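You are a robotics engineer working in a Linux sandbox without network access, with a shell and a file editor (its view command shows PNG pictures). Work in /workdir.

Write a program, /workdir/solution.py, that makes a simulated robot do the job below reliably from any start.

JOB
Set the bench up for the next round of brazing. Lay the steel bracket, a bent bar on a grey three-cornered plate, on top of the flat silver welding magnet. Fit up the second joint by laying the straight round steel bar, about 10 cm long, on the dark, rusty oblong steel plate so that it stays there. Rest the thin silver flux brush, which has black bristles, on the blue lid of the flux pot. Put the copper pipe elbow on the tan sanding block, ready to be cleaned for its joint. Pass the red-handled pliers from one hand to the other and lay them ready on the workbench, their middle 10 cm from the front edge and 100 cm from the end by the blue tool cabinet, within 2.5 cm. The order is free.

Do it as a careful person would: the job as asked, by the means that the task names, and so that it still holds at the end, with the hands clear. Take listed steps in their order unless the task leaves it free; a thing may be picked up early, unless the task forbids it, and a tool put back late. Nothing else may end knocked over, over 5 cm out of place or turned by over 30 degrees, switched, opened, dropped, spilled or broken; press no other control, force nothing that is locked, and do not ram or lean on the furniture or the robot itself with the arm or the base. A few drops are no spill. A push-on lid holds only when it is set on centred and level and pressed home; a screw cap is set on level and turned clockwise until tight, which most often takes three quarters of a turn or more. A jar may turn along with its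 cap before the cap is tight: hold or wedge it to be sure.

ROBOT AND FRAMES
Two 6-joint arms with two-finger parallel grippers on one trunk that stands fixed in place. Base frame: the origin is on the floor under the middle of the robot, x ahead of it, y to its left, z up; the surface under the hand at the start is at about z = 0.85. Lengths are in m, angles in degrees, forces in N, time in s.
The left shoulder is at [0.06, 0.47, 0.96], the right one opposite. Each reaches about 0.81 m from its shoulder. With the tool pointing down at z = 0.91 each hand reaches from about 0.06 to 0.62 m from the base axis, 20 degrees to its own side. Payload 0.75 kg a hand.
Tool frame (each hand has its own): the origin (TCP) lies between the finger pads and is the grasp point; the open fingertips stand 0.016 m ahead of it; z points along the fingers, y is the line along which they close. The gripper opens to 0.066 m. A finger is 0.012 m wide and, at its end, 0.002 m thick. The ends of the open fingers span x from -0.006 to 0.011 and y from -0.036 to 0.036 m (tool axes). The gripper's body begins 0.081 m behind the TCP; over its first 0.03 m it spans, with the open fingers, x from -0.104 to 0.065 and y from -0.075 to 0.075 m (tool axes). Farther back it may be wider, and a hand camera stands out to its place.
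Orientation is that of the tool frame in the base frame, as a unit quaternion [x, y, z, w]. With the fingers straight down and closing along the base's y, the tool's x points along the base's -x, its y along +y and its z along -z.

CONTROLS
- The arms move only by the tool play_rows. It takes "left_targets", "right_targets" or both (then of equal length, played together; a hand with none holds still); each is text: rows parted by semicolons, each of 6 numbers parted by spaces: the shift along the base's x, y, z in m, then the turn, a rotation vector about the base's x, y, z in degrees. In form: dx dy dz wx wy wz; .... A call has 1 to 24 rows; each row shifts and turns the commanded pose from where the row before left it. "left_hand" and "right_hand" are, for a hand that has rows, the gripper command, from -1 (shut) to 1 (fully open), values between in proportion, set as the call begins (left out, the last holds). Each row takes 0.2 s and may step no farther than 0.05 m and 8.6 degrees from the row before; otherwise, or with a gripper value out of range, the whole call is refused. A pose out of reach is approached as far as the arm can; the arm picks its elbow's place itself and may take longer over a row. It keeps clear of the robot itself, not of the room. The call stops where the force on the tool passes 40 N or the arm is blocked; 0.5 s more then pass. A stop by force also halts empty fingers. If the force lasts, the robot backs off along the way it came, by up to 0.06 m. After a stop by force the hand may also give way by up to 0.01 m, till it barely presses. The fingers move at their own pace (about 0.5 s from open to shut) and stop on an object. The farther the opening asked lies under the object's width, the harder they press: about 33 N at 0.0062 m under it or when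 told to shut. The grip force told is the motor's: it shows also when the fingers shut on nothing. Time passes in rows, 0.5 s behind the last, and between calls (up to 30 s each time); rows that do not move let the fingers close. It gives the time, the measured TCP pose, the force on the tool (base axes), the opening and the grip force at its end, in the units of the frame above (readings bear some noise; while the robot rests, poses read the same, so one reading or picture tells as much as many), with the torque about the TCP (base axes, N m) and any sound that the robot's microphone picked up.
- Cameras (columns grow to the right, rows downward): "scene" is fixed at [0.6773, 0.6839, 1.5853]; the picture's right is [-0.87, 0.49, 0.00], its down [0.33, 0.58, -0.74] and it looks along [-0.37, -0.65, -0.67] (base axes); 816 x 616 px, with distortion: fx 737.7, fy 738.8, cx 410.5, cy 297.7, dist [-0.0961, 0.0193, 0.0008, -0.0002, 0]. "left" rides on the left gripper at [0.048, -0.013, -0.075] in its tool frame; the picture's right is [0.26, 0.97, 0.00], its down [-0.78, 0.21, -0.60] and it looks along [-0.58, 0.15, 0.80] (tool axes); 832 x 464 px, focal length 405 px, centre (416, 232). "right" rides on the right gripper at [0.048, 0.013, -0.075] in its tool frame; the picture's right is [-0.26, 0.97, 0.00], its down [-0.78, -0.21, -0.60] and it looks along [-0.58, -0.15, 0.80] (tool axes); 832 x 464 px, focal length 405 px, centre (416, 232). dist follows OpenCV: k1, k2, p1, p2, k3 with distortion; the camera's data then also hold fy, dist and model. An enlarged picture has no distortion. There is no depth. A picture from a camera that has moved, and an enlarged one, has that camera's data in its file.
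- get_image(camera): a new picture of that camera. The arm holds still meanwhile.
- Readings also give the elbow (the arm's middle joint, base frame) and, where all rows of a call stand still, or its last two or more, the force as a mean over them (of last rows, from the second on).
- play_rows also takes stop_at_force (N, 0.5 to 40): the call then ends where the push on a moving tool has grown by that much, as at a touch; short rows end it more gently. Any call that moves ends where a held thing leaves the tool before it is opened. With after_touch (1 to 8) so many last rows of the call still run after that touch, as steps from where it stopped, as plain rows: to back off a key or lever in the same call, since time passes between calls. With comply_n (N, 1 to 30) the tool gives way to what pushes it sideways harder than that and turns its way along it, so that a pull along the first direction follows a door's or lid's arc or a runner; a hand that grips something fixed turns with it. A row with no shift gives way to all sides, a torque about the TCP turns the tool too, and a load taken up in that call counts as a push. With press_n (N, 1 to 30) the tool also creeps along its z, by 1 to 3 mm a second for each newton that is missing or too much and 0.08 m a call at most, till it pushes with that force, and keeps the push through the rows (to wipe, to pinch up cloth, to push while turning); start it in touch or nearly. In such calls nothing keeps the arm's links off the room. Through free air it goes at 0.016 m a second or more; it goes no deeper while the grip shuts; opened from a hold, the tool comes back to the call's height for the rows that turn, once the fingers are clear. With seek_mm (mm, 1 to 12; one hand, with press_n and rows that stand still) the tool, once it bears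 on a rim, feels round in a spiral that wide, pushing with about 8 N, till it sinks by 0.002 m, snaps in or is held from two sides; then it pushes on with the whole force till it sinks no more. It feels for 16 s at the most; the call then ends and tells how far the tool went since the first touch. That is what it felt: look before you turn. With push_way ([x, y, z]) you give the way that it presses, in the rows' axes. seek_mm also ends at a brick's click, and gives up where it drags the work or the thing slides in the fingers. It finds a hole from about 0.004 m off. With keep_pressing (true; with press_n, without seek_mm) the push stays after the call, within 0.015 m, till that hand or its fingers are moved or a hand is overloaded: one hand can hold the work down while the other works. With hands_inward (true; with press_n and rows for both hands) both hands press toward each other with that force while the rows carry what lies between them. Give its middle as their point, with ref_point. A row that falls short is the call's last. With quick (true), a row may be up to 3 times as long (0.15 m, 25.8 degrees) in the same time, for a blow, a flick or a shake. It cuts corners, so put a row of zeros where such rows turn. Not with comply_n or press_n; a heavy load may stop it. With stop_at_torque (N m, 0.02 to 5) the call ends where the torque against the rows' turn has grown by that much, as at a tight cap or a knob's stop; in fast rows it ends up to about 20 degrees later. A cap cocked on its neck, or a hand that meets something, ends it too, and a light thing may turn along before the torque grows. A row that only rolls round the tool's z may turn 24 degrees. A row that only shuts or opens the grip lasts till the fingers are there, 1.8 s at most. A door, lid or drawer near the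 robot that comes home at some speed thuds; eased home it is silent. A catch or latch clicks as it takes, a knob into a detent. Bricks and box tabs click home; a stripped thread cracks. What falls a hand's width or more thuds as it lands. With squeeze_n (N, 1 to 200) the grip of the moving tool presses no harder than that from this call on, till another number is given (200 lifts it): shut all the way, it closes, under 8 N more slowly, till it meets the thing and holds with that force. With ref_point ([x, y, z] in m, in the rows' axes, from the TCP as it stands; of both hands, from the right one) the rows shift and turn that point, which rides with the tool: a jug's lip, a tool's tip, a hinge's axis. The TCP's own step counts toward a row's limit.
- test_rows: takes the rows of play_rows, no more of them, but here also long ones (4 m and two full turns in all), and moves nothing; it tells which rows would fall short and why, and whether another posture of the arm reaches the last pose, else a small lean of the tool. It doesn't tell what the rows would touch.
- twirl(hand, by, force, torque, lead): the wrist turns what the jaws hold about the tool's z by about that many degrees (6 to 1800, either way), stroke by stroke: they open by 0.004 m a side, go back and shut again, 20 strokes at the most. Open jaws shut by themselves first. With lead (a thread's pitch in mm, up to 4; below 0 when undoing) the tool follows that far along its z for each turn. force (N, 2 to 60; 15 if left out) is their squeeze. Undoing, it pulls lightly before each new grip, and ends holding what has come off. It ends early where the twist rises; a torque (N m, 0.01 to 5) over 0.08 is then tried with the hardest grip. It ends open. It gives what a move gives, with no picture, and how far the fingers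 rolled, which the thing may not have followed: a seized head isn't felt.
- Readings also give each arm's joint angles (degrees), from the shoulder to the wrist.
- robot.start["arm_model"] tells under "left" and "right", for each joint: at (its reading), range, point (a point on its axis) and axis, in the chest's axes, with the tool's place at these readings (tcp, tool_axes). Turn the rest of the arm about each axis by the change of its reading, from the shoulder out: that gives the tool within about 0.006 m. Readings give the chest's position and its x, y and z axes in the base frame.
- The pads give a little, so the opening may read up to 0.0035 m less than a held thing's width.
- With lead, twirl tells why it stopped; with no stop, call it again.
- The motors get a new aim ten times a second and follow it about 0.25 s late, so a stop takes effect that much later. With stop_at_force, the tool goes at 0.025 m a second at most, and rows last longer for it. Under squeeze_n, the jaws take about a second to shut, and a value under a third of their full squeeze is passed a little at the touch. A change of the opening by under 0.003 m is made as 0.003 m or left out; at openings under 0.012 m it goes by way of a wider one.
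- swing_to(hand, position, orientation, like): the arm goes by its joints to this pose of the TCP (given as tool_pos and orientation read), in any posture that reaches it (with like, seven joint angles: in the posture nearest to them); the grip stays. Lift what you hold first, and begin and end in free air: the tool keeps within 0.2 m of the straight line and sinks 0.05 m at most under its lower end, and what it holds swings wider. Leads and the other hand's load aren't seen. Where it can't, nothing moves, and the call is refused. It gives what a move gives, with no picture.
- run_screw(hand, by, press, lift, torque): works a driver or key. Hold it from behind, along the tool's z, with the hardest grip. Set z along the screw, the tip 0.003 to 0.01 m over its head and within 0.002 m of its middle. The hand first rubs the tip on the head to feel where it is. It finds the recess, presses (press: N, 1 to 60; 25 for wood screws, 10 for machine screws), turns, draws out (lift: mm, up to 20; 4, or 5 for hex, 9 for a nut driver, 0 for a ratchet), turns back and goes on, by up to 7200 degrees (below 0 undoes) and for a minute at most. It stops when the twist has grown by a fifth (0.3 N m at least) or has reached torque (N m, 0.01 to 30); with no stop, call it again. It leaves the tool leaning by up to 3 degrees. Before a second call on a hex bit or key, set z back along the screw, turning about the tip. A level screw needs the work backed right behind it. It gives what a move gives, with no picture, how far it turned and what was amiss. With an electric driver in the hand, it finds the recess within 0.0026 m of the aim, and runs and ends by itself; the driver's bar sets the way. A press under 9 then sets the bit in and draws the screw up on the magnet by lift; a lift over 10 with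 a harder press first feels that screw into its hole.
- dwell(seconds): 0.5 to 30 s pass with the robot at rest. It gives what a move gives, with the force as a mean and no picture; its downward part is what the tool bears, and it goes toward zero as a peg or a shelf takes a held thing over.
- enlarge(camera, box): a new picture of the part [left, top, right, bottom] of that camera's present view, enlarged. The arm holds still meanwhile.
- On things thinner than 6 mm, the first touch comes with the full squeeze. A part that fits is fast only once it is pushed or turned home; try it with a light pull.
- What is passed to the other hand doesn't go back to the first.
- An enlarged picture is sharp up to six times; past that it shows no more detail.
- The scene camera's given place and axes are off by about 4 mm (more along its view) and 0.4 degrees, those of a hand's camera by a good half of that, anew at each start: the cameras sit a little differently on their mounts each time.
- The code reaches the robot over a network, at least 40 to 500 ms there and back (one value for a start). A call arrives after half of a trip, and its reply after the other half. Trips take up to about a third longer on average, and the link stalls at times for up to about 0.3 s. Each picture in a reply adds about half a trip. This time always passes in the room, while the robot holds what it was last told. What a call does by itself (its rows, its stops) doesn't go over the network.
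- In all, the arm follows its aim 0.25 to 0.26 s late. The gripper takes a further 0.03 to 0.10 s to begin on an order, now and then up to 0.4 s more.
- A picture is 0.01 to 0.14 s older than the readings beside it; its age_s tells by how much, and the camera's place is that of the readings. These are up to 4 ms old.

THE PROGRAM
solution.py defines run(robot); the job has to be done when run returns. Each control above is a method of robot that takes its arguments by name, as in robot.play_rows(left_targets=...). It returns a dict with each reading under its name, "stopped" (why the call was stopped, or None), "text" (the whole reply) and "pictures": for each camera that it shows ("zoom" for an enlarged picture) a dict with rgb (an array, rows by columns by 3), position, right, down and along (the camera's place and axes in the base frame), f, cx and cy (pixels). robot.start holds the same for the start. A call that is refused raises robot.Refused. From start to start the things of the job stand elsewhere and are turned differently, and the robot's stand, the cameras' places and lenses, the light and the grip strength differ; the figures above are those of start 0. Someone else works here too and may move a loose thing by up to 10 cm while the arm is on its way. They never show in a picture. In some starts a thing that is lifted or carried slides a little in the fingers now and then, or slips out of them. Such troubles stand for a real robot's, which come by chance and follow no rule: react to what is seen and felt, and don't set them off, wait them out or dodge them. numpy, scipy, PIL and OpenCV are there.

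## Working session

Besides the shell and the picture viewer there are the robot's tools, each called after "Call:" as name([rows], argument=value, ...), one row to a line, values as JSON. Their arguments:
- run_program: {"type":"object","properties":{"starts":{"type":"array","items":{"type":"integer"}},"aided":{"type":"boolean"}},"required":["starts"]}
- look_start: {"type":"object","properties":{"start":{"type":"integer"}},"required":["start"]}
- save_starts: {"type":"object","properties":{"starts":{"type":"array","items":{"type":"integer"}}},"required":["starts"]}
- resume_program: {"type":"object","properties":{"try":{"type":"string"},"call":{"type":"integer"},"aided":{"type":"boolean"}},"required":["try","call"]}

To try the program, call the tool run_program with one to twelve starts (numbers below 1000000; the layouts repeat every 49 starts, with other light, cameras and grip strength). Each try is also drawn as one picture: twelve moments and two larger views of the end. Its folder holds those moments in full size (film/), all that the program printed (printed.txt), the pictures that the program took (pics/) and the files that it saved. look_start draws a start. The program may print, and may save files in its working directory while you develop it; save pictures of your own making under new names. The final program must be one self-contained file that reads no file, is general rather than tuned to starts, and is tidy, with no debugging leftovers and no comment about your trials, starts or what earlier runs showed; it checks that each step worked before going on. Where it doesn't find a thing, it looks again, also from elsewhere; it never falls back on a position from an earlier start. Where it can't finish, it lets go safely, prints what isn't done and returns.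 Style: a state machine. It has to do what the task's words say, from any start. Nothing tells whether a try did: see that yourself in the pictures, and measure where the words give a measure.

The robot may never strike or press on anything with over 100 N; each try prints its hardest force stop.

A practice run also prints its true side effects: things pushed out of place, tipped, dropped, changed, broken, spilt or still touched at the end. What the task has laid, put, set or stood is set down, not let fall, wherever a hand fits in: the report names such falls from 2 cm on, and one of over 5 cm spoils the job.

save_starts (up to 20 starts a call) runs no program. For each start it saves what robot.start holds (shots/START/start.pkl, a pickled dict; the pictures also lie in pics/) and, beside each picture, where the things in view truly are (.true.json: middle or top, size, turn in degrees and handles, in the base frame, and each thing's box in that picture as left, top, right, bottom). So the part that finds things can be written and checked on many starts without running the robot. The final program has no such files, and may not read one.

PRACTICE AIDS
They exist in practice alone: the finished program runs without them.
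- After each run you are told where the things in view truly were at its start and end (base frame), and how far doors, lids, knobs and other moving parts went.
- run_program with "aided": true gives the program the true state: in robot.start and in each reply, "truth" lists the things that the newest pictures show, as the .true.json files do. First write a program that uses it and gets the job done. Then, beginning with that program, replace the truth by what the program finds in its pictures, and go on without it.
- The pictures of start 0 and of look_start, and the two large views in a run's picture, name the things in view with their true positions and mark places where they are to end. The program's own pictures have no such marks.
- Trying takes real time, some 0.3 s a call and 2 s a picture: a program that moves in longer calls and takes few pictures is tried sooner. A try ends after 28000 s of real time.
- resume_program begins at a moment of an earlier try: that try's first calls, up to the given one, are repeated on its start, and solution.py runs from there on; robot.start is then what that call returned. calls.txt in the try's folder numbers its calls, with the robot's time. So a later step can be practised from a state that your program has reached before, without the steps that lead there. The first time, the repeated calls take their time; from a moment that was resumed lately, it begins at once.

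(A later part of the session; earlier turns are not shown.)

```bash
cd /workdir && cat src/p3_plan.py
```

```text
# ---------------------------------------------------------------------------------------------
# The bench as it is known, and plans for the hands.

SUPPORTS = {BRACKET: MAGNET, BAR: PLATE, ELBOW: BLOCK, PLIERS: None, BRUSH: LID}     # in order of work
SEARCH_ORDER = (LID, BLOCK, PLIERS, MAGNET, BRICK, TORCH, PLATE, BRACKET, ELBOW, BRUSH, BAR)
FROM_FRONT, FROM_END = 0.10, 1.00           # where the pliers are laid
HOVER = 35 * MM


@dataclass
class Grasp:
    arm: Arm
    shape: Shape
    grip: Grip
    opening: float
    hold: np.ndarray        # the tool's pose in the thing's frame
    cost: float


@dataclass
class Plan:
    grasp: Grasp
    place: np.ndarray       # the thing's pose at the end
    cost: float
    taker: Grasp = None     # the other hand's grasp and the thing's pose while it is passed
    meeting: np.ndarray = None


def cheapest(options, rate):
    """The best of (least cost, option) pairs and its cost, with what `rate` adds to that."""
    best, least = None, np.inf
    for cost, option in sorted(options, key=lambda pair: pair[0]):
        if cost >= least:
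            break
        cost += rate(option)
        if cost < least:
            best, least = option, cost
    return best, least


def crowding(gap, wanted):
    """The cost of having less room than is wanted."""
    return np.inf if gap < -3 * MM else 10 * ramp(gap, wanted, -3 * MM) ** 2


def turn_between(first, second):
    return np.degrees(np.linalg.norm(twist_between(first, second)[3:]))


def backed(pose, distance):
    return shifted(pose, -distance * pose[:3, 2])


class Planner:
    def __init__(self, arms):
        self.arms = arms
        self.things = {}        # shape: pose on the map
        self.front = None       # x of the bench's front edge
        self.goal = None        # of the pliers

    def middle(self, shape):
        return carry(self.things[shape], shape.middle)

    def target(self, shape):
        """Where the thing's middle is to lie, or None if that is not known."""
        support = SUPPORTS[shape]
        if support is None:
            return self.goal
        return self.middle(support) + support.top * UP if support in self.things else None

    def gap(self, points, margins, skip=()):
        """The least distance of points, less their margins, from the things on the bench."""
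        low, high = points.min(0) - 0.09, points.max(0) + 0.09
        gaps = [(shape.gaps(pose, points) - margins).min() for shape, pose in self.things.items()
                if shape not in skip and pose[2, 3] + shape.top > low[2]
                and (np.abs(pose[:2, 3].clip(low[:2], high[:2]) - pose[:2, 3]) < shape.radius).all()]
        return min(gaps, default=0.04)

    def room(self, posture, pose, opening, skip=(), load=None):
        """The gap between an arm with its load and what stands about."""
        hand = hand_skin(opening)
        points, margins = carry(pose, hand), allowance(hand)
        gap = min((points[:, 2] - margins)[-len(BODY_SKIN):].min() - BENCH_Z, self.gap(points, margins, skip),
                  self.gap(posture.bones(), 0.05, skip))
        if load:
            balls = load.shape.balls[::2]
            points = carry(pose @ np.linalg.inv(load.hold), balls[:, :3])
            gap = min(gap, self.gap(points, balls[:, 3] + 3 * MM, skip))
        return gap

    def rate(self, arm, pose, opening, wanted, skip=(), load=None):
        """The cost of having a hand at a pose."""
        if Posture(arm.shoulder, pose).span > 0.63:
            return np.inf
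        posture = arm.posture_for(pose)
        strain = posture.strain()
        if strain == np.inf:
            return strain
        return strain + crowding(self.room(posture, pose, opening, skip, load), wanted)

    def rate_contact(self, grasp, where, skip):
        """The cost of holding a thing where it lies, and of hovering over that."""
        pose = where @ grasp.hold
        cost = self.rate(grasp.arm, pose, grasp.opening, 14 * MM, skip)
        if cost < np.inf:
            cost += 0.5 * grasp.arm.posture_for(shifted(pose, HOVER * UP)).strain()
        return cost

    def grasps(self, shape, arm):
        """All ways to take a thing with the fingertips down on what bears it."""
        leans = (0, -10, 10) if shape is not PLIERS else (0,)
        for grip, flip, tilt, lean, narrow in itertools.product(
                shape.grips, (-90, 90), (0, 12, -12, 24, -24, 34, -34, 42, 49), leans, (0, 1)):
            axes = tool_axes(grip.closing + flip, tilt, lean)
            opening = (grip.opening - narrow * 0.4 * (grip.opening - grip.width)) * MM
            height = -(np.concatenate(both_fingers(FINGERTIP, grip.width * MM)) @ axes[2]).min()
            pad = np.r_[np.multiply(grip.point, MM), shape.level]
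            hold = frame(pad + axes[:, 2] * (height - pad[2]) / axes[2, 2], axes)
            hand = hand_skin(opening)
            gap = (shape.gaps(np.eye(4), carry(hold, hand)) - allowance(hand)).min()
            cost = grip.cost + (tilt / 28) ** 2 + 0.6 * abs(lean) + 1.5 * narrow + 0.5 * crowding(gap, 4 * MM)
            if cost < np.inf:
                yield Grasp(arm, shape, grip, opening, hold, cost)

    def places(self, shape):
        """The poses in which a thing may end, with their costs."""
        support, target, places = SUPPORTS[shape], self.target(shape), []
        shifts = np.r_[[np.zeros(3)], 12 * MM * STAR, 24 * MM * STAR] if support else np.zeros((1, 3))
        under = self.things[support] if support else np.eye(4)
        for shift in shifts @ under[:3, :3].T:
            if support and support.beside(under, (target + shift)[None])[0] > -22 * MM:
                continue
            for yaw in range(0, 360, 20 if shift.any() else 10):
                axes = spin("z", yaw + yaw_of(under))
                place = frame(target + shift - axes @ shape.middle, axes)
                points, radii = carry(place, shape.balls[:, :3]), shape.balls[:, 3]
                cost = crowding(self.gap(points, radii + 3 * MM, (shape, support)), 20 * MM)
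                if support:
                    overhang = support.beside(under, points) + radii + 6 * MM
                    cost += 600 * np.maximum(overhang, 0).mean() * (support is not LID)
                    cost += 2 * ramp(self.gap(points * (1, 1, 0), radii, (shape, support)), 15 * MM, 0)
                places.append((cost + 150 * np.linalg.norm(shift), place))
        return places

    def place_for(self, grasp, start, places):
        """The best place for a thing that is held so and comes from the pose `start`, and its cost."""
        shape, support = grasp.shape, SUPPORTS[grasp.shape]
        costs, poses = (np.array(column) for column in zip(*places))
        wrists = (poses @ backed(grasp.hold, Posture.HAND))[:, :3, 3]
        costs[np.linalg.norm(wrists - grasp.arm.shoulder, axis=1) > 0.62] = np.inf
        costs += np.abs(wrap(np.degrees(np.arctan2(poses[:, 1, 0], poses[:, 0, 0])) - yaw_of(start))) / 120
        skip = (shape,)
        if poses[0, 2, 3] > BENCH_Z + MM:
            skip = (shape, support)
            tips = (poses @ np.r_[np.multiply(grasp.grip.point, MM), 0, 1])[:, :3]
            costs += 3 * ramp(support.beside(self.things[support], tips), -12 * MM, 0)
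        return cheapest(zip(costs, poses), lambda place: self.rate_contact(grasp, place, skip))

    def plan(self, shape, arms, places):
        """The best way to take a thing to one of these places with one of these arms, or None."""
        start, ends = self.things[shape], {}

        def rate(grasp):
            cost = self.rate_contact(grasp, start, (shape,))
            if cost < np.inf:
                ends[id(grasp)], more = self.place_for(grasp, start, places)
                cost += more
            return cost

        grasp, cost = cheapest([(grasp.cost, grasp) for arm in arms for grasp in self.grasps(shape, arm)], rate)
        return grasp and Plan(grasp, ends[id(grasp)], cost)

    def plan_relay(self, shape, arms):
        """A way to a free spot on the bench from which the thing can be taken on, or None."""
        ends, onward, spots = self.places(shape), [], []
        for arm in arms:
            grasps = [(grasp.cost + self.place_for(grasp, np.eye(4), ends)[1], grasp)
                      for grasp in self.grasps(shape, arm)]
            onward += sorted(grasps, key=lambda pair: pair[0])[:4]
        for x, y, yaw in itertools.product(np.arange(0.04, 0.25, 0.04), np.arange(-0.25, 0.26, 0.05),
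                                           range(0, 360, 45)):
            spot = lying(self.front + 0.04 + x, y, BENCH_Z, yaw)
            points = carry(spot, shape.balls[:, :3])
            cost = crowding(self.gap(points, shape.balls[:, 3] + 10 * MM, (shape,)), 30 * MM)
            if cost < 3 and points[:, 0].min() > self.front + 0.03:
                cost += cheapest(onward, lambda grasp: self.rate_contact(grasp, spot, (shape,)))[1]
                spots.append((cost + 2, spot))
        return self.plan(shape, arms, spots) if spots else None

    def plan_passing(self, shape):
        """The best way for one hand to pick a thing up and for the other to lay it down, or None."""
        start, places, pairs = self.things[shape], self.places(shape), []
        for giver, taker in itertools.permutations(self.arms):
            picks = [(grasp.cost + self.rate_contact(grasp, start, (shape,)), grasp)
                     for grasp in self.grasps(shape, giver)]
            picks = [pick for pick in picks if pick[0] < np.inf]
            for grasp in self.grasps(shape, taker) if picks else ():
                place, cost = self.place_for(grasp, np.eye(4), places)
                pairs += [(first + grasp.cost + cost, Plan(pick, place, 0, grasp)) for first, pick in picks
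                          if np.linalg.norm(np.subtract(pick.grip.point, grasp.grip.point)) > 60]

        def rate(plan):
            cost = crowding(self.between_hands(plan.grasp, plan.taker), 22 * MM)
            if cost < np.inf:
                plan.meeting, more = self.meeting_for(plan)
                cost += more
            return cost

        plan, cost = cheapest(pairs, rate)
        if plan:
            plan.cost = cost / 2
        return plan

    @staticmethod
    def between_hands(giver, taker):
        """The least gap between two hands while the one comes and the other goes."""
        hand = hand_skin(WIDEST)
        first, second = (np.concatenate([carry(backed(grasp.hold, step), hand) for step in steps])
                         for grasp, steps in ((giver, (0, 0.03)), (taker, (0,))))
        coming = cKDTree(first[:len(hand)]).query(carry(backed(taker.hold, 0.03), hand))[0].min()
        return min(cKDTree(first).query(second)[0].min(), coming) - 12 * MM

    def meeting_for(self, plan):
        """A pose for the thing, low over the bench, at which both hands can hold it."""
        shape = plan.grasp.shape

        def rate(meeting):
            cost = 0.0
            for grasp, load in ((plan.taker, None), (plan.grasp, plan.grasp)):
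                pose = meeting @ grasp.hold
                if cost < np.inf:
                    cost += self.rate(grasp.arm, pose, WIDEST, 25 * MM, (shape,), load)
                if cost < np.inf:
                    cost += 0.5 * grasp.arm.posture_for(backed(pose, 0.06)).strain()
            return cost

        options = [(15 * height + 3 * np.hypot(x, y) + abs(turn) / 90,
                    frame(self.goal + (x, y, height), spin("z", turn) @ plan.place[:3, :3]))
                   for x, y, height, turn in itertools.product(
                       (0.0, 0.04), (0.0, 0.05, 0.10, 0.15), (0.045, 0.07, 0.10), (0, -20, 20, -45, 45))]
        return cheapest(options, rate)

    def viewpoint(self, arm, point, like, opening, load=None):
        """A pose, turned much like the given one, from which the hand's camera sees a point."""
        yaw = np.degrees(np.arctan2(-like[0, 1], like[1, 1]))
        tilt = np.degrees(np.arctan2(-like[2, 0], -like[2, 2]))
        outward = wrap(np.degrees(arm.posture_for(like).heading) - yaw)
        options = []
        for share, lean, slant, distance in itertools.product(
                (0, 0.5, 1), {0, 12, 24, round(tilt)}, (26, 36, 46), (0.20, 0.17, 0.24)):
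            axes = tool_axes(yaw + share * outward, lean)
            ray = axes @ spin("y", -slant) @ unit(np.array([0, -5 * arm.mount[1, 3], 1]))
            pose = frame(point - distance * ray - axes @ arm.mount[:3, 3], axes)
            if pose[2, 3] > point[2] + 0.055:
                options.append((share * abs(outward) / 40 + abs(lean - tilt) / 25 + abs(distance - 0.2) * 15
                                + max(lean + slant - 30, 0) / 10, pose))
        return cheapest(options, lambda pose: self.rate(arm, pose, opening, 30 * MM, (), load))[0]

    def route(self, arm, goal, load):
        """Poses by way of which the hand goes to a goal, as low as is clear of everything."""
        start, opening = arm.pose, arm.width

        def within_reach(pose, height):
            pose = shifted(pose, max(height - pose[2, 3], 0) * UP)
            posture = arm.posture_for(pose)
            inward = unit((arm.shoulder - posture.wrist) * (1, 1, 0))
            return shifted(pose, 1.3 * max(posture.span - 0.588, 0) * inward)

        def rate(corners):
            cost = 0.0
            for first, second in zip([start] + corners, corners):
                poses = arm.way(first, second, (0.025, 12))
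                for before, pose in zip(poses, poses[1:]):
                    posture = arm.posture_for(pose)
                    length = np.linalg.norm(twist_between(before, pose) * np.repeat([1, 0.1], 3))
                    gap = self.room(posture, pose, opening, (), load)
                    cost += length * (25 * crowding(max(gap, -3 * MM), 25 * MM) + 1e4 * max(-gap, 0)
                                      + min(posture.strain(), 300) / 3)
            return cost

        options, lowest = [], min(start[2, 3], goal[2, 3])
        for rise in np.arange(0, max(1.10 - lowest, 0.01), 0.025):
            up, over = within_reach(start, lowest + rise), within_reach(goal, lowest + rise)
            half = arm.way(up, over, (0.01, 2))
            half = half[len(half) // 2]
            drawn_in = shifted(half, (min(0.36 - half[0, 3], 0.10), 0, 0))
            options += [(6 * rise, [up, over, goal]), (6 * rise + 2, [up, drawn_in, over, goal])]
        corners, cost = cheapest(options, rate)
        if cost > 40:
            raise Mishap(f"no clear way for the {arm.side} hand")
        return [second for first, second in zip([start] + corners, corners)
                if np.abs(twist_between(first, second)).max() > 1e-4]
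```

```bash
cd /workdir && cat src/p4_job.py src/dev.py
```

```text
# ---------------------------------------------------------------------------------------------
# Looking.

class Eyes:
    """Takes pictures, gives them their poses on the map and finds the things in them."""

    CLEAR = 0.5     # the least clearness of a thing that counts as seen

    def __init__(self, robot, arms, calibration, things):
        self.robot, self.arms, self.calibration, self.things = robot, arms, calibration, things
        self.wide = View.of(robot.start["pictures"]["scene"], 0.6)
        self.top = self.grain = None

    def scene(self, box=None):
        """The fixed camera's view, or an enlarged part of it, without the arms."""
        if box is None:
            view = View.of(self.robot.get_image(camera="scene")["pictures"]["scene"], 0.6)
        else:
            view = View.of(self.robot.enlarge(camera="scene", box=[int(side) for side in box])["pictures"]["zoom"], 1.0)
        view = view.without([solid for arm in self.arms for solid in arm.solids()], round(view.lens[0] / 100))
        if self.top:
            view.match_exposure(self.top)
        return view

    def close_up(self, point):
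        """A list with the fixed camera's enlarged view of a point, if it has one."""
        size, centre = np.array(self.wide.seen.shape[::-1]), self.wide.project(point)
        if (centre < 0).any() or (centre > size).any():
            return []
        corner = np.clip(centre - size / 6, 0, size * 2 / 3)
        return [self.scene(np.r_[corner, corner + size / 3])]

    def from_above(self, area):
        """The bench as seen from above, put together from enlarged views within an area."""
        top = self.scene().from_above(MAP_AREA, MM)
        spots = np.array([(x, y, BENCH_Z) for x in np.linspace(*area[:2], 20) for y in np.linspace(*area[2:], 30)])
        size, pixels = np.array(self.wide.seen.shape[::-1]) // 3, self.wide.project(spots)
        for corner in np.array(list(itertools.product(range(3), repeat=2))) * size:
            if ((pixels > corner) & (pixels < corner + size)).all(1).sum() > 5:
                tile = self.scene(np.r_[corner, corner + size])
                tile.match_exposure(top)
                top.paste(tile)
        return top

    def hand(self, arm, load=None):
        """A hand camera's view. Matching it to the map also teaches the calibration."""
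        view = View.of(self.robot.get_image(camera=arm.side)["pictures"][arm.side], 1.0)
        given, posture = view.pose, arm.posture
        view = view.at(arm.pose @ np.linalg.inv(posture.pose) @ given).without(arm.solids(True), 10)
        if load:
            view = view.without(load.shape.solids(load.arm.pose @ np.linalg.inv(load.hold)), 8)
        view = view.at(nudged(given, self.calibration.error(arm, posture, True), posture.pose[:3, 3]))
        view = view.without([solid for other in self.arms if other is not arm for solid in other.solids()], 8)
        fix = self.grain.register(self.others_out(view, (), 4), arm.pose[:3, 3], self.calibration.doubt(arm, posture))
        if fix and self.calibration.learn(arm, given, fix):
            view = view.at(fix.view.pose)
        view.match_exposure(self.top)
        return view

    def others_out(self, view, kept, margin=1):
        return view.without([solid for shape, pose in self.things.items() if shape not in kept
                             for solid in shape.solids(pose)], margin)

    def seen(self, sighting):
        return sighting is not None and sighting.clearness > self.CLEAR and sighting.share > 0.3

    def find(self, shape, views, area=WORK_AREA):
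        """Looks for a thing on the bench and on its support, and notes where it is."""
        sightings, support = [], SUPPORTS.get(shape)
        if shape in self.things:
            sightings.append(self.look_again(shape, views))
        sightings.append(shape.search([self.others_out(view, (shape,)) for view in views], area))
        if support in self.things:
            under = self.things[support]
            sightings.append(shape.search([self.others_out(view, (shape, support)) for view in views],
                                          around(under[:3, 3], support.radius), under[2, 3] + support.top, 3))
            if sightings[-1] and support.beside(under, sightings[-1].pose[None, :3, 3])[0] > 5 * MM:
                sightings.pop()
        sightings = [sighting for sighting in sightings if self.seen(sighting)]
        if sightings:
            self.things[shape] = max(sightings, key=lambda sighting: sighting.merit).pose
        return bool(sightings)

    def look_again(self, shape, views):
        """How a thing shows about where it is known to be."""
        pose = self.things[shape]
        kept = (shape, SUPPORTS.get(shape)) if pose[2, 3] > BENCH_Z + MM else (shape,)
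        return shape.fit([self.others_out(view, kept) for view in views], pose, 6 * MM)

    def follow(self, shape, views, thorough):
        """Brings a thing's pose up to date, unless it is hidden. Gives how far it has moved."""
        known, sighting = self.things[shape], self.look_again(shape, views)
        if self.seen(sighting) and not thorough:
            self.things[shape] = sighting.pose
        elif sighting.share > 0.3 and not self.find(shape, views, around(known[:3, 3], 0.15)):
            del self.things[shape]
            raise Mishap(f"the {shape.name} is not where it was")
        turn = wrap(yaw_of(self.things[shape]) - yaw_of(known), shape.period)
        self.things[shape] = lying(*self.things[shape][:3, 3], yaw_of(known) + turn)
        return np.linalg.norm(self.things[shape][:3, 3] - known[:3, 3]) + abs(np.radians(turn)) * shape.radius


# ---------------------------------------------------------------------------------------------
# The job. Each state does one step and gives the state that follows.

class Job:
    TRIES = 8               # for each thing
    MISHAPS = 30            # in all

    def __init__(self, robot):
        self.robot = robot
        self.calibration = Calibration(np.array(robot.start["pictures"]["scene"]["position"]))
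        readings = dict(robot.start)
        self.arms = [Arm(robot, side, readings, self.calibration) for side in ("left", "right")]
        self.planner = Planner(self.arms)
        self.things = self.planner.things
        self.eyes = Eyes(robot, self.arms, self.calibration, self.things)
        self.plan = None
        self.load = None        # the grasp by which a thing is held
        self.refuge = None      # a pose in which that thing can be put back
        self.keeper = None      # the arm to which the pliers have been passed
        self.parked = set()
        self.tries = dict.fromkeys(SUPPORTS, 0)
        self.searches = self.mishaps = 0

    def run(self):
        state = self.map_bench
        while state:
            try:
                state = state()
            except (Mishap, self.robot.Refused) as mishap:
                print(f"{state.__name__}: {mishap}")
                self.mishaps += 1
                state = self.recover if self.mishaps < self.MISHAPS else self.finish

    # Moves that the states share.

    def travel(self, arm, goal):
        load = self.load if self.load and self.load.arm is arm else None
        self.parked.discard(arm)
        for corner in self.planner.route(arm, goal, load):
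            arm.move(corner, Arm.CAREFUL if load else Arm.BRISK, 8 * MM)
        if load and not self.holds(load):
            raise Mishap(f"the {load.shape.name} has slipped")

    def park(self, *arms):
        for arm in arms:
            if arm not in self.parked:
                side = np.sign(arm.shoulder[1])
                self.travel(arm, frame(arm.shoulder + (0.06, -0.21 * side, 0.09), tool_axes(-65 * side, 0)))
                self.parked.add(arm)

    def look_at(self, arm, point, like):
        """Takes a hand to where it sees a point well, and gives its view."""
        pose = self.planner.viewpoint(arm, point, like, arm.width, self.load)
        if pose is None:
            raise Mishap(f"the {arm.side} hand has no place to look from")
        self.travel(arm, pose)
        return self.eyes.hand(arm, self.load)

    def look_over(self, arm, x, y, yaw):
        self.travel(arm, frame((x, y, BENCH_Z + 0.21), tool_axes(yaw, 0)))
        return self.eyes.hand(arm)

    def let_go(self, place):
        """Opens the hand where the load has touched down, and lifts it clear."""
        grasp, self.load = self.load, None
        self.things[grasp.shape] = place
        grasp.arm.set_opening(grasp.opening + 6 * MM)
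        grasp.arm.move(shifted(grasp.arm.pose, 45 * MM * UP), Arm.GENTLE)

    @staticmethod
    def holds(grasp):
        return -5 * MM < grasp.arm.width - grasp.grip.width * MM < 5 * MM

    def miss(self, shape):
        """How far a thing is from lying as it should; up to 0 is good."""
        if shape not in self.things or self.planner.target(shape) is None:
            return np.inf
        middle, support = self.planner.middle(shape), SUPPORTS[shape]
        if support is None:
            return np.linalg.norm(middle - self.planner.goal) - 9 * MM if self.keeper else np.inf
        if middle[2] < BENCH_Z + support.top / 2:
            return np.inf
        return support.beside(self.things[support], middle[None])[0] + 14 * MM

    def plan_for(self, shape):
        if shape is PLIERS and not self.keeper:
            return self.planner.plan_passing(shape)
        arms = [self.keeper] if shape is PLIERS else self.arms
        plans = [self.planner.plan(shape, arms, self.planner.places(shape))]
        if not plans[0] or plans[0].cost > 11:
            plans.append(self.planner.plan_relay(shape, arms))
        return min(filter(None, plans), key=lambda plan: plan.cost, default=None)

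    # The states.

    def map_bench(self):
        """Maps the bench with the fixed camera, and has each hand look over its side."""
        self.park(*self.arms)
        top = self.eyes.top = self.eyes.from_above(MAP_AREA)
        for shape in SEARCH_ORDER:
            self.eyes.find(shape, [top], WORK_AREA if shape not in (BRICK, TORCH) else MAP_AREA)
        bare = self.eyes.others_out(top, (), 3)
        self.eyes.grain = Grain(bare)
        self.planner.front = bare.edge((0.12, 0.40, -0.30, 0.10), 0, -1)
        views = [self.look_over(arm, 0.30, 0.55 * arm.shoulder[1], 0) for arm in self.arms]
        for shape in SEARCH_ORDER:
            if shape in (BRICK, TORCH) or shape not in self.things:
                self.eyes.find(shape, [top] + views, WORK_AREA if shape not in (BRICK, TORCH) else MAP_AREA)
        return self.choose

    def survey(self):
        """With the arms out of the way, checks that everything is where it is thought to be."""
        self.park(*self.arms)
        wide, lost = self.eyes.scene(), []
        for shape in set(SUPPORTS) | set(filter(None, SUPPORTS.values())):
            sighting = self.eyes.look_again(shape, [wide]) if shape in self.things else None
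            if sighting and sighting.share > 0.3 and sighting.clearness < Eyes.CLEAR + 0.05:
                sighting = self.eyes.look_again(shape, self.eyes.close_up(self.planner.middle(shape)) or [wide])
            if not sighting or (sighting.share > 0.3 and not self.eyes.seen(sighting)):
                lost.append(shape)
            elif self.eyes.seen(sighting) and np.linalg.norm((sighting.pose - self.things[shape])[:3, 3]) > 5 * MM:
                self.things[shape] = sighting.pose
        if lost:
            top = self.eyes.from_above(WORK_AREA)
            for shape in lost:
                self.things.pop(shape, None)
            for shape in sorted(lost, key=SEARCH_ORDER.index):
                self.eyes.find(shape, [top])
        return self.choose

    def search(self):
        """Looks for missing things with the hands' cameras, from several places."""
        self.searches += 1
        for y, yaw, arm in itertools.product((0.25, 0.05, 0.40), (0, -50, 40), self.arms):
            missing = [shape for shape in SEARCH_ORDER if shape not in self.things and shape not in (BRICK, TORCH)]
            if missing:
                side = np.sign(arm.shoulder[1])
                self.park(*(other for other in self.arms if other is not arm))
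                view = self.look_over(arm, 0.27 + 0.08 * (self.searches % 2), y * side, yaw * side)
                for shape in missing:
                    self.eyes.find(shape, [view])
        return self.choose

    def choose(self):
        """Takes the first open task that has a good plan, else the one with the best."""
        plans, missing = [], False
        for shape, support in SUPPORTS.items():
            if self.miss(shape) <= 0 or self.tries[shape] >= self.TRIES:
                continue
            if shape not in self.things or (support and support not in self.things):
                missing = True
                if not self.searches:
                    return self.search
            elif self.planner.target(shape) is None:
                return self.measure_bench
            else:
                plans += filter(None, [self.plan_for(shape)])
                if plans and plans[-1].cost < 11:
                    break
        if not plans:
            return self.search if missing and self.searches < 3 else self.finish
        self.plan = min(plans, key=lambda plan: plan.cost)
        self.tries[self.plan.grasp.shape] += 1
        return self.approach

    def measure_bench(self):
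        """Finds the end of the bench with the left hand, and from it the place for the pliers."""
        self.tries[PLIERS] += 1
        left, front = self.arms[0], self.planner.front
        self.park(self.arms[1])
        for y, yaw in ((0.02, -55), (0.22, -25), (0.36, 20)):
            self.look_over(left, front + 0.08, y, yaw)
        end, y = None, 0.55
        while y < 0.95:
            view = self.look_over(left, front + 0.08, y, 70)
            on_map, in_room = (nudged(left.reading, self.calibration.error(left, left.posture, True, mapped))
                               for mapped in (True, False))
            view = view.at(in_room @ np.linalg.inv(on_map) @ view.pose)
            end = view.edge((front + 0.02, front + 0.20, y - 0.05, y + 0.35), 1, 1)
            if end is not None and end < y + 0.12:
                break
            y = y + 0.15 if end is None else end - 0.08
        self.look_over(left, front + 0.08, 0.36, 0)
        if end is None:
            raise Mishap("the end of the bench was not found")
        y = self.calibration.on_map(np.array([front + FROM_FRONT, end - FROM_END, BENCH_Z]))[1]
        front = self.eyes.top.edge((front - 0.06, front + 0.06, y - 0.15, y + 0.15), 0, -1) or front
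        self.planner.goal = np.array([front + FROM_FRONT, y, BENCH_Z])
        return self.choose

    def approach(self):
        """Looks at the thing from above; the plan stands only if it has stayed where it was."""
        grasp = self.plan.grasp
        self.park(*(arm for arm in self.arms if arm is not grasp.arm))
        grasp.arm.set_opening(WIDEST)
        view = self.look_at(grasp.arm, self.planner.middle(grasp.shape), self.things[grasp.shape] @ grasp.hold)
        return self.pick if self.eyes.follow(grasp.shape, [view], True) < 10 * MM else self.choose

    def pick(self):
        grasp = self.plan.grasp
        arm, shape = grasp.arm, grasp.shape
        arm.set_opening(grasp.opening)
        self.travel(arm, shifted(self.things[shape] @ grasp.hold, HOVER * UP))
        if self.eyes.follow(shape, [self.eyes.hand(arm)], False) > 12 * MM:
            return self.choose
        arm.touch_down(self.things[shape] @ grasp.hold)
        arm.set_opening(0)
        if not self.holds(grasp):
            raise Mishap(f"the fingers closed to {arm.width / MM:.0f} mm, not on the {shape.name}")
        self.load, self.refuge = grasp, self.things.pop(shape)
        arm.move(shifted(arm.pose, HOVER * UP), Arm.GENTLE, 10 * MM)
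        return self.hand_over if self.plan.taker else self.deliver

    def hand_over(self):
        giver, taker = self.load, self.plan.taker
        shape = giver.shape
        self.travel(giver.arm, self.plan.meeting @ giver.hold)
        giver.arm.move(self.plan.meeting @ giver.hold, Arm.GENTLE, 3 * MM)
        self.things[shape] = giver.arm.pose @ np.linalg.inv(giver.hold)
        taker.arm.set_opening(WIDEST)
        self.travel(taker.arm, backed(self.things[shape] @ taker.hold, 60 * MM))
        views = [self.eyes.hand(taker.arm), self.eyes.hand(giver.arm)] + self.eyes.close_up(self.planner.middle(shape))
        pose = giver.arm.pose @ np.linalg.inv(giver.hold)
        twists = np.r_[np.c_[pose[:3, :3].T, np.zeros((3, 3))], [np.r_[0, 0, 0, pose[:3, 1] / shape.radius]]]
        sighting = shape.fit(views, pose, 4 * MM, twists)
        if self.eyes.seen(sighting):
            pose = sighting.pose
        taker.arm.move(backed(pose @ taker.hold, 30 * MM), Arm.GENTLE, 3 * MM)
        taker.arm.move(pose @ taker.hold, Arm.GENTLE, 2.5 * MM)
        taker.arm.set_opening(0)
        del self.things[shape]
        if not self.holds(taker):
            raise Mishap(f"the {taker.arm.side} hand has not got the {shape.name}")
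        giver.arm.set_opening(WIDEST)
        self.load, self.keeper, self.refuge = taker, taker.arm, self.plan.place
        giver.arm.move(backed(giver.arm.pose, 60 * MM), Arm.GENTLE, 10 * MM)
        self.park(giver.arm)
        return self.set_down

    def deliver(self):
        """Carries the load to where the hand sees the support, and plans anew if that has moved."""
        grasp, support = self.load, SUPPORTS[self.load.shape]
        if self.plan.place[2, 3] > BENCH_Z + MM:
            view = self.look_at(grasp.arm, self.planner.target(grasp.shape), self.plan.place @ grasp.hold)
            self.follow_support(support, [view], True)
        return self.set_down

    def follow_support(self, support, views, thorough):
        """Moves the planned place along with the support. Tells whether that has stayed."""
        before = self.planner.middle(support)
        if self.eyes.follow(support, views, thorough) < 10 * MM:
            self.plan.place = shifted(self.plan.place, self.planner.middle(support) - before)
            return True
        place, _ = self.planner.place_for(self.load, self.plan.place, self.planner.places(self.load.shape))
        if place is None:
            raise Mishap(f"the {support.name} cannot be reached with this grasp")
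        self.plan.place = place
        return False

    def set_down(self):
        grasp, support = self.load, SUPPORTS[self.load.shape]
        self.travel(grasp.arm, shifted(self.plan.place @ grasp.hold, HOVER * UP))
        views = [self.eyes.hand(grasp.arm, grasp)]
        if self.plan.place[2, 3] > BENCH_Z + MM and not self.follow_support(support, views, False):
            self.tries[grasp.shape] += 1
            if self.tries[grasp.shape] > self.TRIES:
                raise Mishap(f"the {support.name} is not seen in one place")
            return self.deliver
        grasp.arm.touch_down(self.plan.place @ grasp.hold)
        self.let_go(self.plan.place)
        return self.inspect

    def inspect(self):
        """Sees where the thing has come to lie."""
        grasp = self.plan.taker or self.plan.grasp
        middle = self.planner.middle(grasp.shape)
        grasp.arm.set_opening(WIDEST)
        views = [self.look_at(grasp.arm, middle, grasp.arm.pose)]
        self.park(grasp.arm)
        self.eyes.follow(grasp.shape, views + self.eyes.close_up(middle), True)
        return self.survey

    def recover(self):
        """Puts back what is still held, and frees the hands."""
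        for arm in self.arms:
            if arm not in self.parked and not (self.load and self.load.arm is arm):
                if arm.width < 55 * MM:
                    arm.set_opening(arm.width + 20 * MM)
                arm.move(backed(arm.pose, 45 * MM), Arm.GENTLE)
        if self.load and self.load.arm.width < 2.5 * MM:
            self.load = None
            return self.recover
        if self.load:
            self.things.pop(self.load.shape, None)
            self.park(*(arm for arm in self.arms if arm is not self.load.arm))
            self.travel(self.load.arm, shifted(self.refuge @ self.load.hold, HOVER * UP))
            self.load.arm.touch_down(self.refuge @ self.load.hold)
            self.let_go(self.refuge)
        return self.survey if self.eyes.grain else self.map_bench

    def finish(self):
        try:
            self.park(*self.arms)
        except (Mishap, self.robot.Refused) as mishap:
            print(f"finish: {mishap}")
        left = [shape.name for shape in SUPPORTS if self.miss(shape) > 0]
        print("Not done: " + ", ".join(left) if left else "The bench is set up.")


def run(robot):
    Job(robot).run()


# ---- dev hook ----
import pickle as _pickle, time as _time, os as _os, sys as _sys
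_sys.path.insert(0, '/workdir/tools')
import devhook as _devhook
_plain_run = run
def run(robot):
    _devhook.run(globals(), _plain_run, robot)
```

```bash
cd /workdir && cat tools/devhook.py tools/calls.py tools/t_plan.py tools/common.py tools/montage.py
```

```text
"""Dev only: records the calls, logs the program's inner steps, replays a recorded try."""
import pickle, time, os, traceback, numpy as np, cv2
class Recorder:
    def __init__(s, robot):
        s._r=robot; s.start=robot.start; s.Refused=robot.Refused; s.n=0; s.t=0; s.truth={}
        s._f=open('calls.pkl','wb'); pickle.dump(('start',{},robot.start),s._f)
        for t in robot.start.get('truth',[]): s.truth[t['name']]=t
    def __getattr__(s,name):
        fn=getattr(s._r,name)
        def call(**k):
            s.n+=1
            try: r=fn(**k)
            except s.Refused as e: pickle.dump((name,k,str(e)),s._f); raise
            pickle.dump((name,k,r),s._f); s._f.flush(); s.t=r.get('time',s.t)
            for t in r.get('truth') or []: s.truth[t['name']]=t
            return r
        return call
def load(run):
    L=[]
    with open(os.path.join(run,'calls.pkl'),'rb') as f:
        while True:
            try: L.append(pickle.load(f))
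            except EOFError: return L
class Done(BaseException): pass
class Replay:
    class Refused(Exception): pass
    def __init__(s,run,upto=10**9):
        s.L=load(run); s.start=s.L[0][2]; s.n=0; s.t=0; s.upto=upto; s.truth={}
    def __getattr__(s,name):
        def call(**k):
            s.n+=1
            if s.n>=min(len(s.L),s.upto) or s.L[s.n][0]!=name: raise Done(f'replay ends at {s.n}: {name}')
            r=s.L[s.n][2]
            if isinstance(r,str): raise s.Refused(r)
            s.t=r.get('time',s.t)
            for t in r.get('truth') or []: s.truth[t['name']]=t
            return r
        return call
def draw(G,view,items):
    t=view.tone; rgb=np.exp(np.dstack([t[...,0]-t[...,2]-.11,t[...,0],t[...,0]+t[...,1]+.25])+4.85)-4
    im=np.ascontiguousarray((rgb*(.55+.45*view.seen[...,None])).clip(0,255).astype(np.uint8))
    for sh,pose in items:
        p=G['carry'](pose,sh.points.reshape(-1,3)); o=(sh.outward.reshape(-1,3)@pose[:3,:3].T+G['unit'](np.cross(sh.along.reshape(-1,3)@pose[:3,:3].T,p-view.position)))
        p=p+o*np.repeat((sh.inner+sh.outer)/2+.0007*sh.along[:,0].any(1),4)[:,None]
        for u,v in view.project(p[::2]): cv2.circle(im,(int(u),int(v)),1,(0,255,0),-1)
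    return im
def instrument(G,robot,out):
    f=open(os.path.join(out,'log.txt'),'w'); os.makedirs(os.path.join(out,'fit'),exist_ok=True); t0=time.process_time()
    def log(*a): print('%d|'%robot.n,*a,file=f,flush=True)
    G['_log']=log
    mm=lambda v:' '.join('%.1f'%(x*1000) for x in v); dg=lambda v:' '.join('%.1f'%x for x in np.degrees(v))
    P=lambda p:'(%s y%.0f)'%(mm(p[:3,3]-[0,0,.85]),G['yaw_of'](p))
    def wrap(cls,name,after=None,before=None):
        if not hasattr(G[cls],name): return
        old=getattr(G[cls],name)
        def new(self,*a,**k):
            b=before(self,*a,**k) if before else None
            r=old(self,*a,**k)
            if after: after(self,r,b,*a,**k)
            return r
        new.__name__=name; setattr(G[cls],name,new)
    for st in 'map_bench survey search choose measure_bench approach pick hand_over deliver set_down inspect recover finish'.split():
        wrap('Job',st,before=lambda self,st=st:(G.__setitem__('_job',self),log('== %s t=%.0f cpu=%.0f'%(st,robot.t,time.process_time()-t0))))
    def desc(g):
        p=g.hold; return '%s g%d t%d l%d o%d'%(g.arm.side[0],g.shape.grips.index(g.grip),round(np.degrees(np.arctan2(-p[2,0],-p[2,2]))),round(np.degrees(np.arcsin(p[2,1]))),g.opening*1000)
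    wrap('Job','plan_for',lambda s,r,b,sh:log('plan',sh.name,r and '%.1f %s > %s %s'%(r.cost,desc(r.grasp),r.taker and desc(r.taker),P(r.place))))
    wrap('Job','measure_bench',lambda s,r,b:log('goal',s.planner.goal,'scene err',(s.calibration.values[:6]).round(1)))
    wrap('Job','map_bench',lambda s,r,b:log('front',s.planner.front))
    wrap('View','edge',lambda s,r,b,*a:log(' edge',r))
    wrap('Grain','register',lambda s,r,b,v,p,d:log(' reg doubt %.1f h %.0f'%(d,(v.position[2]-.85)*1000),r and 'area %.0f share %.2f sd %s'%(r.area*1e4,r.share,mm(np.sqrt(np.diag(r.spread))[:3]))))
    wrap('Calibration','learn',lambda s,r,b,arm,c,fix:log(' learn',arm.side[0],r,'moved',mm(G['twist_between'](b,arm.pose)[:3]),'/',dg(G['twist_between'](b,arm.pose)[3:]),' left',mm((fix.view.pose@np.linalg.inv(c)@arm.reading)[:3,3]-arm.pose[:3,3])),lambda s,arm,c,fix:arm.pose)
    wrap('Arm','touch_down',lambda s,r,b,g,*a:log(' touch',s.side[0],'off',mm(s.pose[:3,3]-g[:3,3]),'/',dg(G['twist_between'](g,s.pose)[3:]),'F',s.readings[s.side+'_contact_force'],'calls',robot.n-b),lambda s,g,*a:robot.n)
    wrap('Arm','set_opening',lambda s,r,b,o:log(' grip',s.side[0],'%.0f -> %.1f'%(o*1000,s.width*1000),s.readings[s.side+'_grasp_force']) if o==0 else None)
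    cnt=[0]
    def save(eyes,sh,views,pose):
        for v in views:
            cnt[0]+=1; im=draw(G,v,[(sh,pose)] if pose is not None else [])
            cv2.imwrite(os.path.join(out,'fit','%03d_%03d_%s.jpg'%(robot.n,cnt[0],sh.name.split()[-1])),im)
    def followed(s,r,b,sh,views,*a):
        log(' follow',sh.name,'moved %.1f'%(r*1000),P(s.things[sh])); save(s,sh,views,s.things[sh])
    wrap('Eyes','follow',followed)
    wrap('Eyes','look_again',lambda s,r,b,sh,v:log('  again',sh.name,'c%.2f s%.2f d%.1f'%(r.clearness,r.share,np.linalg.norm((r.pose-s.things[sh])[:3,3])*1000)) if len(v)>1 or v[0].distortion is None or r.clearness<.55 else None)
    wrap('Shape','search',lambda s,r,b,v,area,z=.85,*a:log('  search',s.name,r and 'c%.2f s%.2f m%.2f %s'%(r.clearness,r.share,r.merit,P(r.pose))) if r and r.clearness>.4 else None)
    def fitted(s,r,b,views,pose,reach,twists=None):
        if twists is not None:
            tw=G['twist_between'](pose,r.pose); log(' inhand',s.name,'c%.2f s%.2f'%(r.clearness,r.share),mm(tw[:3]@pose[:3,:3]),'/',dg(tw[3:]@pose[:3,:3])); save(None,s,views,r.pose)
    wrap('Shape','fit',fitted)
    old=G['Mishap'].__init__
    def init(self,*a): log('!! MISHAP',*a); old(self,*a)
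    G['Mishap'].__init__=init
def run(G,plain,robot):
    rec=Recorder(robot); instrument(G,rec,'.')
    try: plain(rec)
    except Exception: traceback.print_exc(); G['_log'](traceback.format_exc())
    if G['_job'].planner.goal is not None: print('goal',G['_job'].planner.goal.round(4),'calls',rec.n)
if __name__=='__main__':
    import sys
    src=open(sys.argv[3] if len(sys.argv)>3 else '/workdir/tools/sol.py').read().split('# ---- dev hook')[0]
    import types; m=types.ModuleType('solx'); sys.modules['solx']=m; G=m.__dict__; exec(src,G)
    r=Replay(sys.argv[1],int(sys.argv[2]) if len(sys.argv)>2 else 10**9); os.system('rm -rf /tmp/rp; mkdir -p /tmp/rp'); instrument(G,r,'/tmp/rp')
    try: G['run'](r)
    except Done as e: print(e)
import sys; sys.path.insert(0,'/workdir/tools')
from sol import *
from devhook import load
def show(run,a,b):
    L=load(run); R=dict(L[0][2]); cal=Calibration(np.zeros(3)+[0,0,2]); arms={h:Arm(None,h,R,cal) for h in('left','right')}
    cmd={h:arms[h].reading for h in arms}
    for i,(n,k,r) in enumerate(L[1:],1):
        if n!='play_rows' or isinstance(r,str):
            if a<=i<=b: print(i,n,r if isinstance(r,str) else k.get('camera'))
            continue
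        h='left' if 'left_targets' in k else 'right'; rows=np.array([[float(x) for x in row.split()] for row in k[h+'_targets'].split(';')])
        p0=arms[h].reading; R.update(r); A=arms[h]
        for row in rows: cmd[h]=nudged(cmd[h],np.r_[row[:3],np.radians(row[3:])])
        if r['stopped']: cmd[h]=A.reading
        if a<=i<=b:
            f=lambda v,n=1:' '.join('%.*f'%(n,x) for x in v); pc=Posture(A.shoulder,cmd[h])
            print(i,h[0],'n%d'%len(rows),'ask',f(rows.sum(0)[:3]*1000,0),'got',f((A.reading-p0)[:3,3]*1000),'z%.1f'%((A.reading[2,3]-.85)*1000),'lag',f((cmd[h]-A.reading)[:3,3]*1000,0),'ql',f(pc.angles-A.posture.angles),'F',f(r[h+'_contact_force'],0),'sp %.3f/%.3f'%(A.posture.span,pc.span),'w%.1f'%(A.width*1000),(r['stopped'] or '')[:90])
if __name__=='__main__':
    for i in range(2,len(sys.argv),2): show(sys.argv[1],int(sys.argv[i]),int(sys.argv[i+1]))
import sys,time,pickle
from sol import *
from common import truth,start
NAMES={'bracket':'brazed steel bracket','round bar':'round steel bar','flux brush':'flux brush','copper elbow':'copper elbow','pliers':'pliers','welding magnet':'welding magnet','steel plate':'rusty steel plate','flux pot':'flux pot lid','sanding block':'sanding block','fire brick':'fire brick','gas torch':'gas cylinder'}
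def desc(g,where):
    p=where@g.hold; return '%s g%d t%d l%d o%d r%d'%(g.arm.side[0],g.shape.grips.index(g.grip),round(np.degrees(np.arctan2(-p[2,0],-p[2,2]))),round(np.degrees(np.arcsin(p[2,1]))),g.opening*1000,g.arm.posture_for(p).angles[5])
def world(s):
    R=start(s); T=truth(s); w=T['workbench top']['top']; T['gas cylinder']=dict(centre=[w[0]+.07,w[1]-.4],yaw=0)
    cal=Calibration(np.array(R['pictures']['scene']['position'])); arms=[Arm(None,h,R,cal) for h in('left','right')]
    P=Planner(arms); P.front=w[0]-.4; P.goal=np.array([w[0]-.3,w[1]-.1,.85])
    for sh in SEARCH_ORDER:
        t=T.get(NAMES[sh.name])
        if t: P.things[sh]=lying(*t['centre'][:2],.85,t['yaw'])
    if PLIERS in P.things: P.things[PLIERS][1,3]+=.008
    return P,arms
if __name__=='__main__':
  for s in map(int,sys.argv[1:]):
    P,arms=world(s); line=''; t0=time.time()
    for sh in SUPPORTS:
        if sh not in P.things or P.target(sh) is None: line+=' | ?'; continue
        pl=P.plan(sh,arms,P.places(sh)) if sh is not PLIERS else P.plan_passing(sh)
        if sh is not PLIERS and (not pl or pl.cost>10):
            r=P.plan_relay(sh,arms); line+=' | relay %.1f (%s) '%((r.cost,pl and round(pl.cost,1)) if r else (99,None))
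            if r and (not pl or r.cost<pl.cost): line+=desc(r.grasp,P.things[sh]); P.things[sh]=r.place; pl=P.plan(sh,arms,P.places(sh))
        if not pl: line+=f' | {sh.name[-4:]} NONE'; continue
        line+=f' | {sh.name[-4:]} {pl.cost:.1f} '+desc(pl.grasp,P.things[sh])
        if pl.taker: line+=' > '+desc(pl.taker,pl.place)+' h%.0f d%.0f'%((pl.meeting[2,3]-.85)*1000,P.between_hands(pl.grasp,pl.taker)*1000)
        P.things[sh]=pl.place
    print(s,line,'%.0fs'%(time.time()-t0),flush=True)
import json,pickle,numpy as np
def truth(s):
    T={}
    for c in ['scene','left','right']:
        for t in json.load(open(f'/workdir/shots/{s}/pics/000_{c}.true.json'))['things']: T[t['name']]=t
    return T
def start(s): return pickle.load(open(f'/workdir/shots/{s}/start.pkl','rb'))
import sys, cv2, numpy as np
def montage(files, cols, w, out, labels=None):
    ims=[]
    for i,f in enumerate(files):
        im=cv2.imread(f) if isinstance(f,str) else f
        h=int(im.shape[0]*w/im.shape[1]); im=cv2.resize(im,(w,h),interpolation=cv2.INTER_AREA)
        cv2.putText(im,str(labels[i]) if labels else (f[-30:] if isinstance(f,str) else str(i)),(4,16),0,0.5,(0,255,255),1)
        ims.append(im)
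    H=max(i.shape[0] for i in ims)
    ims=[np.pad(i,((0,H-i.shape[0]),(0,0),(0,0))) for i in ims]
    while len(ims)%cols: ims.append(np.zeros_like(ims[0]))
    cv2.imwrite(out,np.vstack([np.hstack(ims[i:i+cols]) for i in range(0,len(ims),cols)]))
if __name__=='__main__':
    montage(sys.argv[4:],int(sys.argv[2]),int(sys.argv[3]),sys.argv[1])
```

View /workdir/start0/pics/000_scene.png

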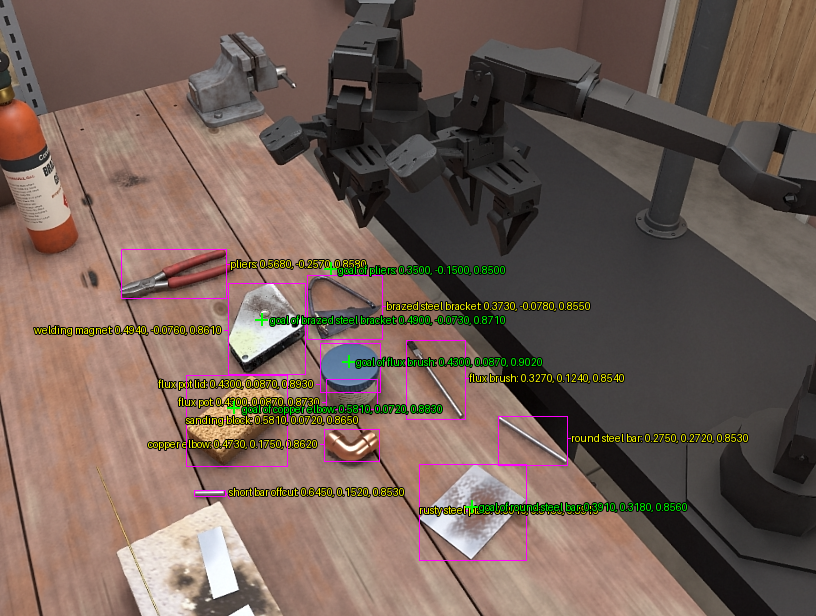

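```bash
cd /workdir && grep -n "mount" src/*.py; grep -n "measure_bench" -A40 runs/008_start0/log.txt | head -70; ls runs/008_start0 runs/008_start0/pics | head -40; ls runs/007_start27/pics | tail -12
```

```text
src/p3_plan.py:254:            ray = axes @ spin("y", -slant) @ unit(np.array([0, -5 * arm.mount[1, 3], 1]))
src/p3_plan.py:255:            pose = frame(point - distance * ray - axes @ arm.mount[:3, 3], axes)
151:151| == measure_bench t=209 cpu=43
152-154|  reg doubt 0.9 h 283 area 287 share 0.92 sd 2.7 2.7 2.4
153-154|  learn l True moved 0.3 -0.0 0.1 / 0.1 -0.0 -0.1  left -0.0 -0.2 0.1
154-159|  reg doubt 0.6 h 285 area 449 share 0.94 sd 1.9 3.5 2.3
155-159|  learn l True moved -0.1 0.1 0.0 / 0.0 0.0 -0.0  left -0.1 0.1 0.0
156-161|  reg doubt 0.8 h 289 area 305 share 0.95 sd 3.7 5.3 3.1
157-161|  learn l True moved -0.2 -0.7 0.2 / -0.0 0.1 0.0  left 0.9 -1.9 0.7
158-163|  reg doubt 0.9 h 287 None
159-163|  edge None
160-165|  reg doubt 0.7 h 283 None
161-165|  edge None
162-167|  reg doubt 0.7 h 284 None
163-167|  edge None
164-169|  reg doubt 0.7 h 287 area 352 share 0.96 sd 2.7 5.4 3.2
165-169|  learn l True moved -0.0 -0.1 0.0 / -0.0 0.0 -0.0  left 0.2 -0.1 0.4
166-169| !! MISHAP the end of the bench was not found
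167-169| == recover t=233 cpu=48
168-170| == survey t=236 cpu=48
169-172| == choose t=239 cpu=48
170:172| == measure_bench t=239 cpu=48
171-175|  reg doubt 0.6 h 283 area 285 share 0.91 sd 2.7 2.7 2.6
172-175|  learn l True moved 0.2 0.0 -0.0 / 0.1 -0.1 -0.0  left -0.1 -0.1 -0.2
173-180|  reg doubt 0.5 h 290 area 457 share 0.94 sd 1.9 3.7 2.4
174-180|  learn l True moved -0.1 0.0 0.0 / 0.0 -0.0 -0.0  left -0.2 0.1 -0.1
175-182|  reg doubt 0.7 h 282 area 312 share 0.95 sd 3.5 5.2 3.0
176-182|  learn l True moved -0.0 -0.4 0.3 / 0.0 0.1 0.0  left 0.9 -1.1 1.0
177-184|  reg doubt 0.8 h 286 None
178-184|  edge None
179-186|  reg doubt 0.6 h 284 None
180-186|  edge None
181-188|  reg doubt 0.6 h 284 None
182-188|  edge None
183-190|  reg doubt 0.6 h 285 area 348 share 0.97 sd 2.7 5.4 3.3
184-190|  learn l True moved 0.1 0.0 -0.0 / -0.0 0.0 -0.0  left 0.4 0.4 0.4
185-190| !! MISHAP the end of the bench was not found
186-190| == recover t=263 cpu=53
187-191| == survey t=266 cpu=53
188-193| == choose t=269 cpu=53
189:193| == measure_bench t=269 cpu=53
190-196|  reg doubt 0.5 h 284 area 292 share 0.93 sd 2.7 2.8 2.5
191-196|  learn l True moved 0.1 0.0 -0.2 / 0.0 -0.0 -0.0  left -0.3 -0.1 -0.5
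192-201|  reg doubt 0.5 h 288 area 454 share 0.94 sd 1.9 3.6 2.4
193-201|  learn l True moved 0.0 -0.0 0.0 / -0.0 -0.0 -0.0  left -0.0 0.1 0.0
194-203|  reg doubt 0.6 h 285 area 307 share 0.95 sd 3.6 5.2 3.0
195-203|  learn l True moved -0.1 -0.2 0.2 / 0.0 0.1 0.0  left 0.7 -1.1 0.7
196-205|  reg doubt 0.7 h 286 None
197-205|  edge None
198-207|  reg doubt 0.5 h 284 None
199-207|  edge None
200-209|  reg doubt 0.5 h 283 None
201-209|  edge None
202-212|  reg doubt 0.6 h 284 area 356 share 0.95 sd 2.7 5.2 3.2
203-212|  learn l True moved 0.0 -0.0 0.1 / -0.0 0.0 -0.0  left 0.2 0.2 0.5
204-212| !! MISHAP the end of the bench was not found
205-212| == recover t=295 cpu=58
206-213| == survey t=298 cpu=58
207-215| == choose t=300 cpu=59
208:215| == measure_bench t=300 cpu=59
209-218|  reg doubt 0.4 h 283 area 288 share 0.91 sd 2.6 2.7 2.4
210-218|  learn l True moved 0.2 -0.0 -0.0 / 0.0 -0.1 -0.0  left 0.0 -0.0 -0.1
211-223|  reg doubt 0.4 h 287 area 451 share 0.94 sd 1.8 3.5 2.3
212-223|  learn l True moved -0.1 0.2 0.0 / 0.0 -0.0 -0.0  left -0.1 0.5 0.0
213-225|  reg doubt 0.6 h 285 area 311 share 0.95 sd 3.5 5.1 3.0
214-225|  learn l True moved -0.1 -0.2 0.2 / 0.0 0.1 0.0  left 0.8 -1.1 0.8
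215-228|  reg doubt 0.6 h 284 None
216-228|  edge None
217-230|  reg doubt 0.5 h 283 None
218-230|  edge None
219-232|  reg doubt 0.5 h 283 None
220-232|  edge None
runs/008_start0:
calls.pkl
calls.txt
film
film.png
fit
log.txt
pics
printed.txt
solution.py

runs/008_start0/pics:
000_left.json
000_left.png
000_right.json
000_right.png
000_scene.json
000_scene.png
005_scene.json
005_scene.png
006_zoom.json
006_zoom.png
007_zoom.json
007_zoom.png
008_zoom.json
008_zoom.png
009_zoom.json
009_zoom.png
010_zoom.json
010_zoom.png
011_zoom.json
011_zoom.png
012_zoom.json
012_zoom.png
013_zoom.json
013_zoom.png
016_left.json
016_left.png
018_right.json
018_right.png
026_zoom.json
026_zoom.png
028_zoom.json
028_zoom.png
032_left.json
032_left.png
034_left.json
034_left.png
036_left.json
036_left.png
038_left.json
038_left.png
```

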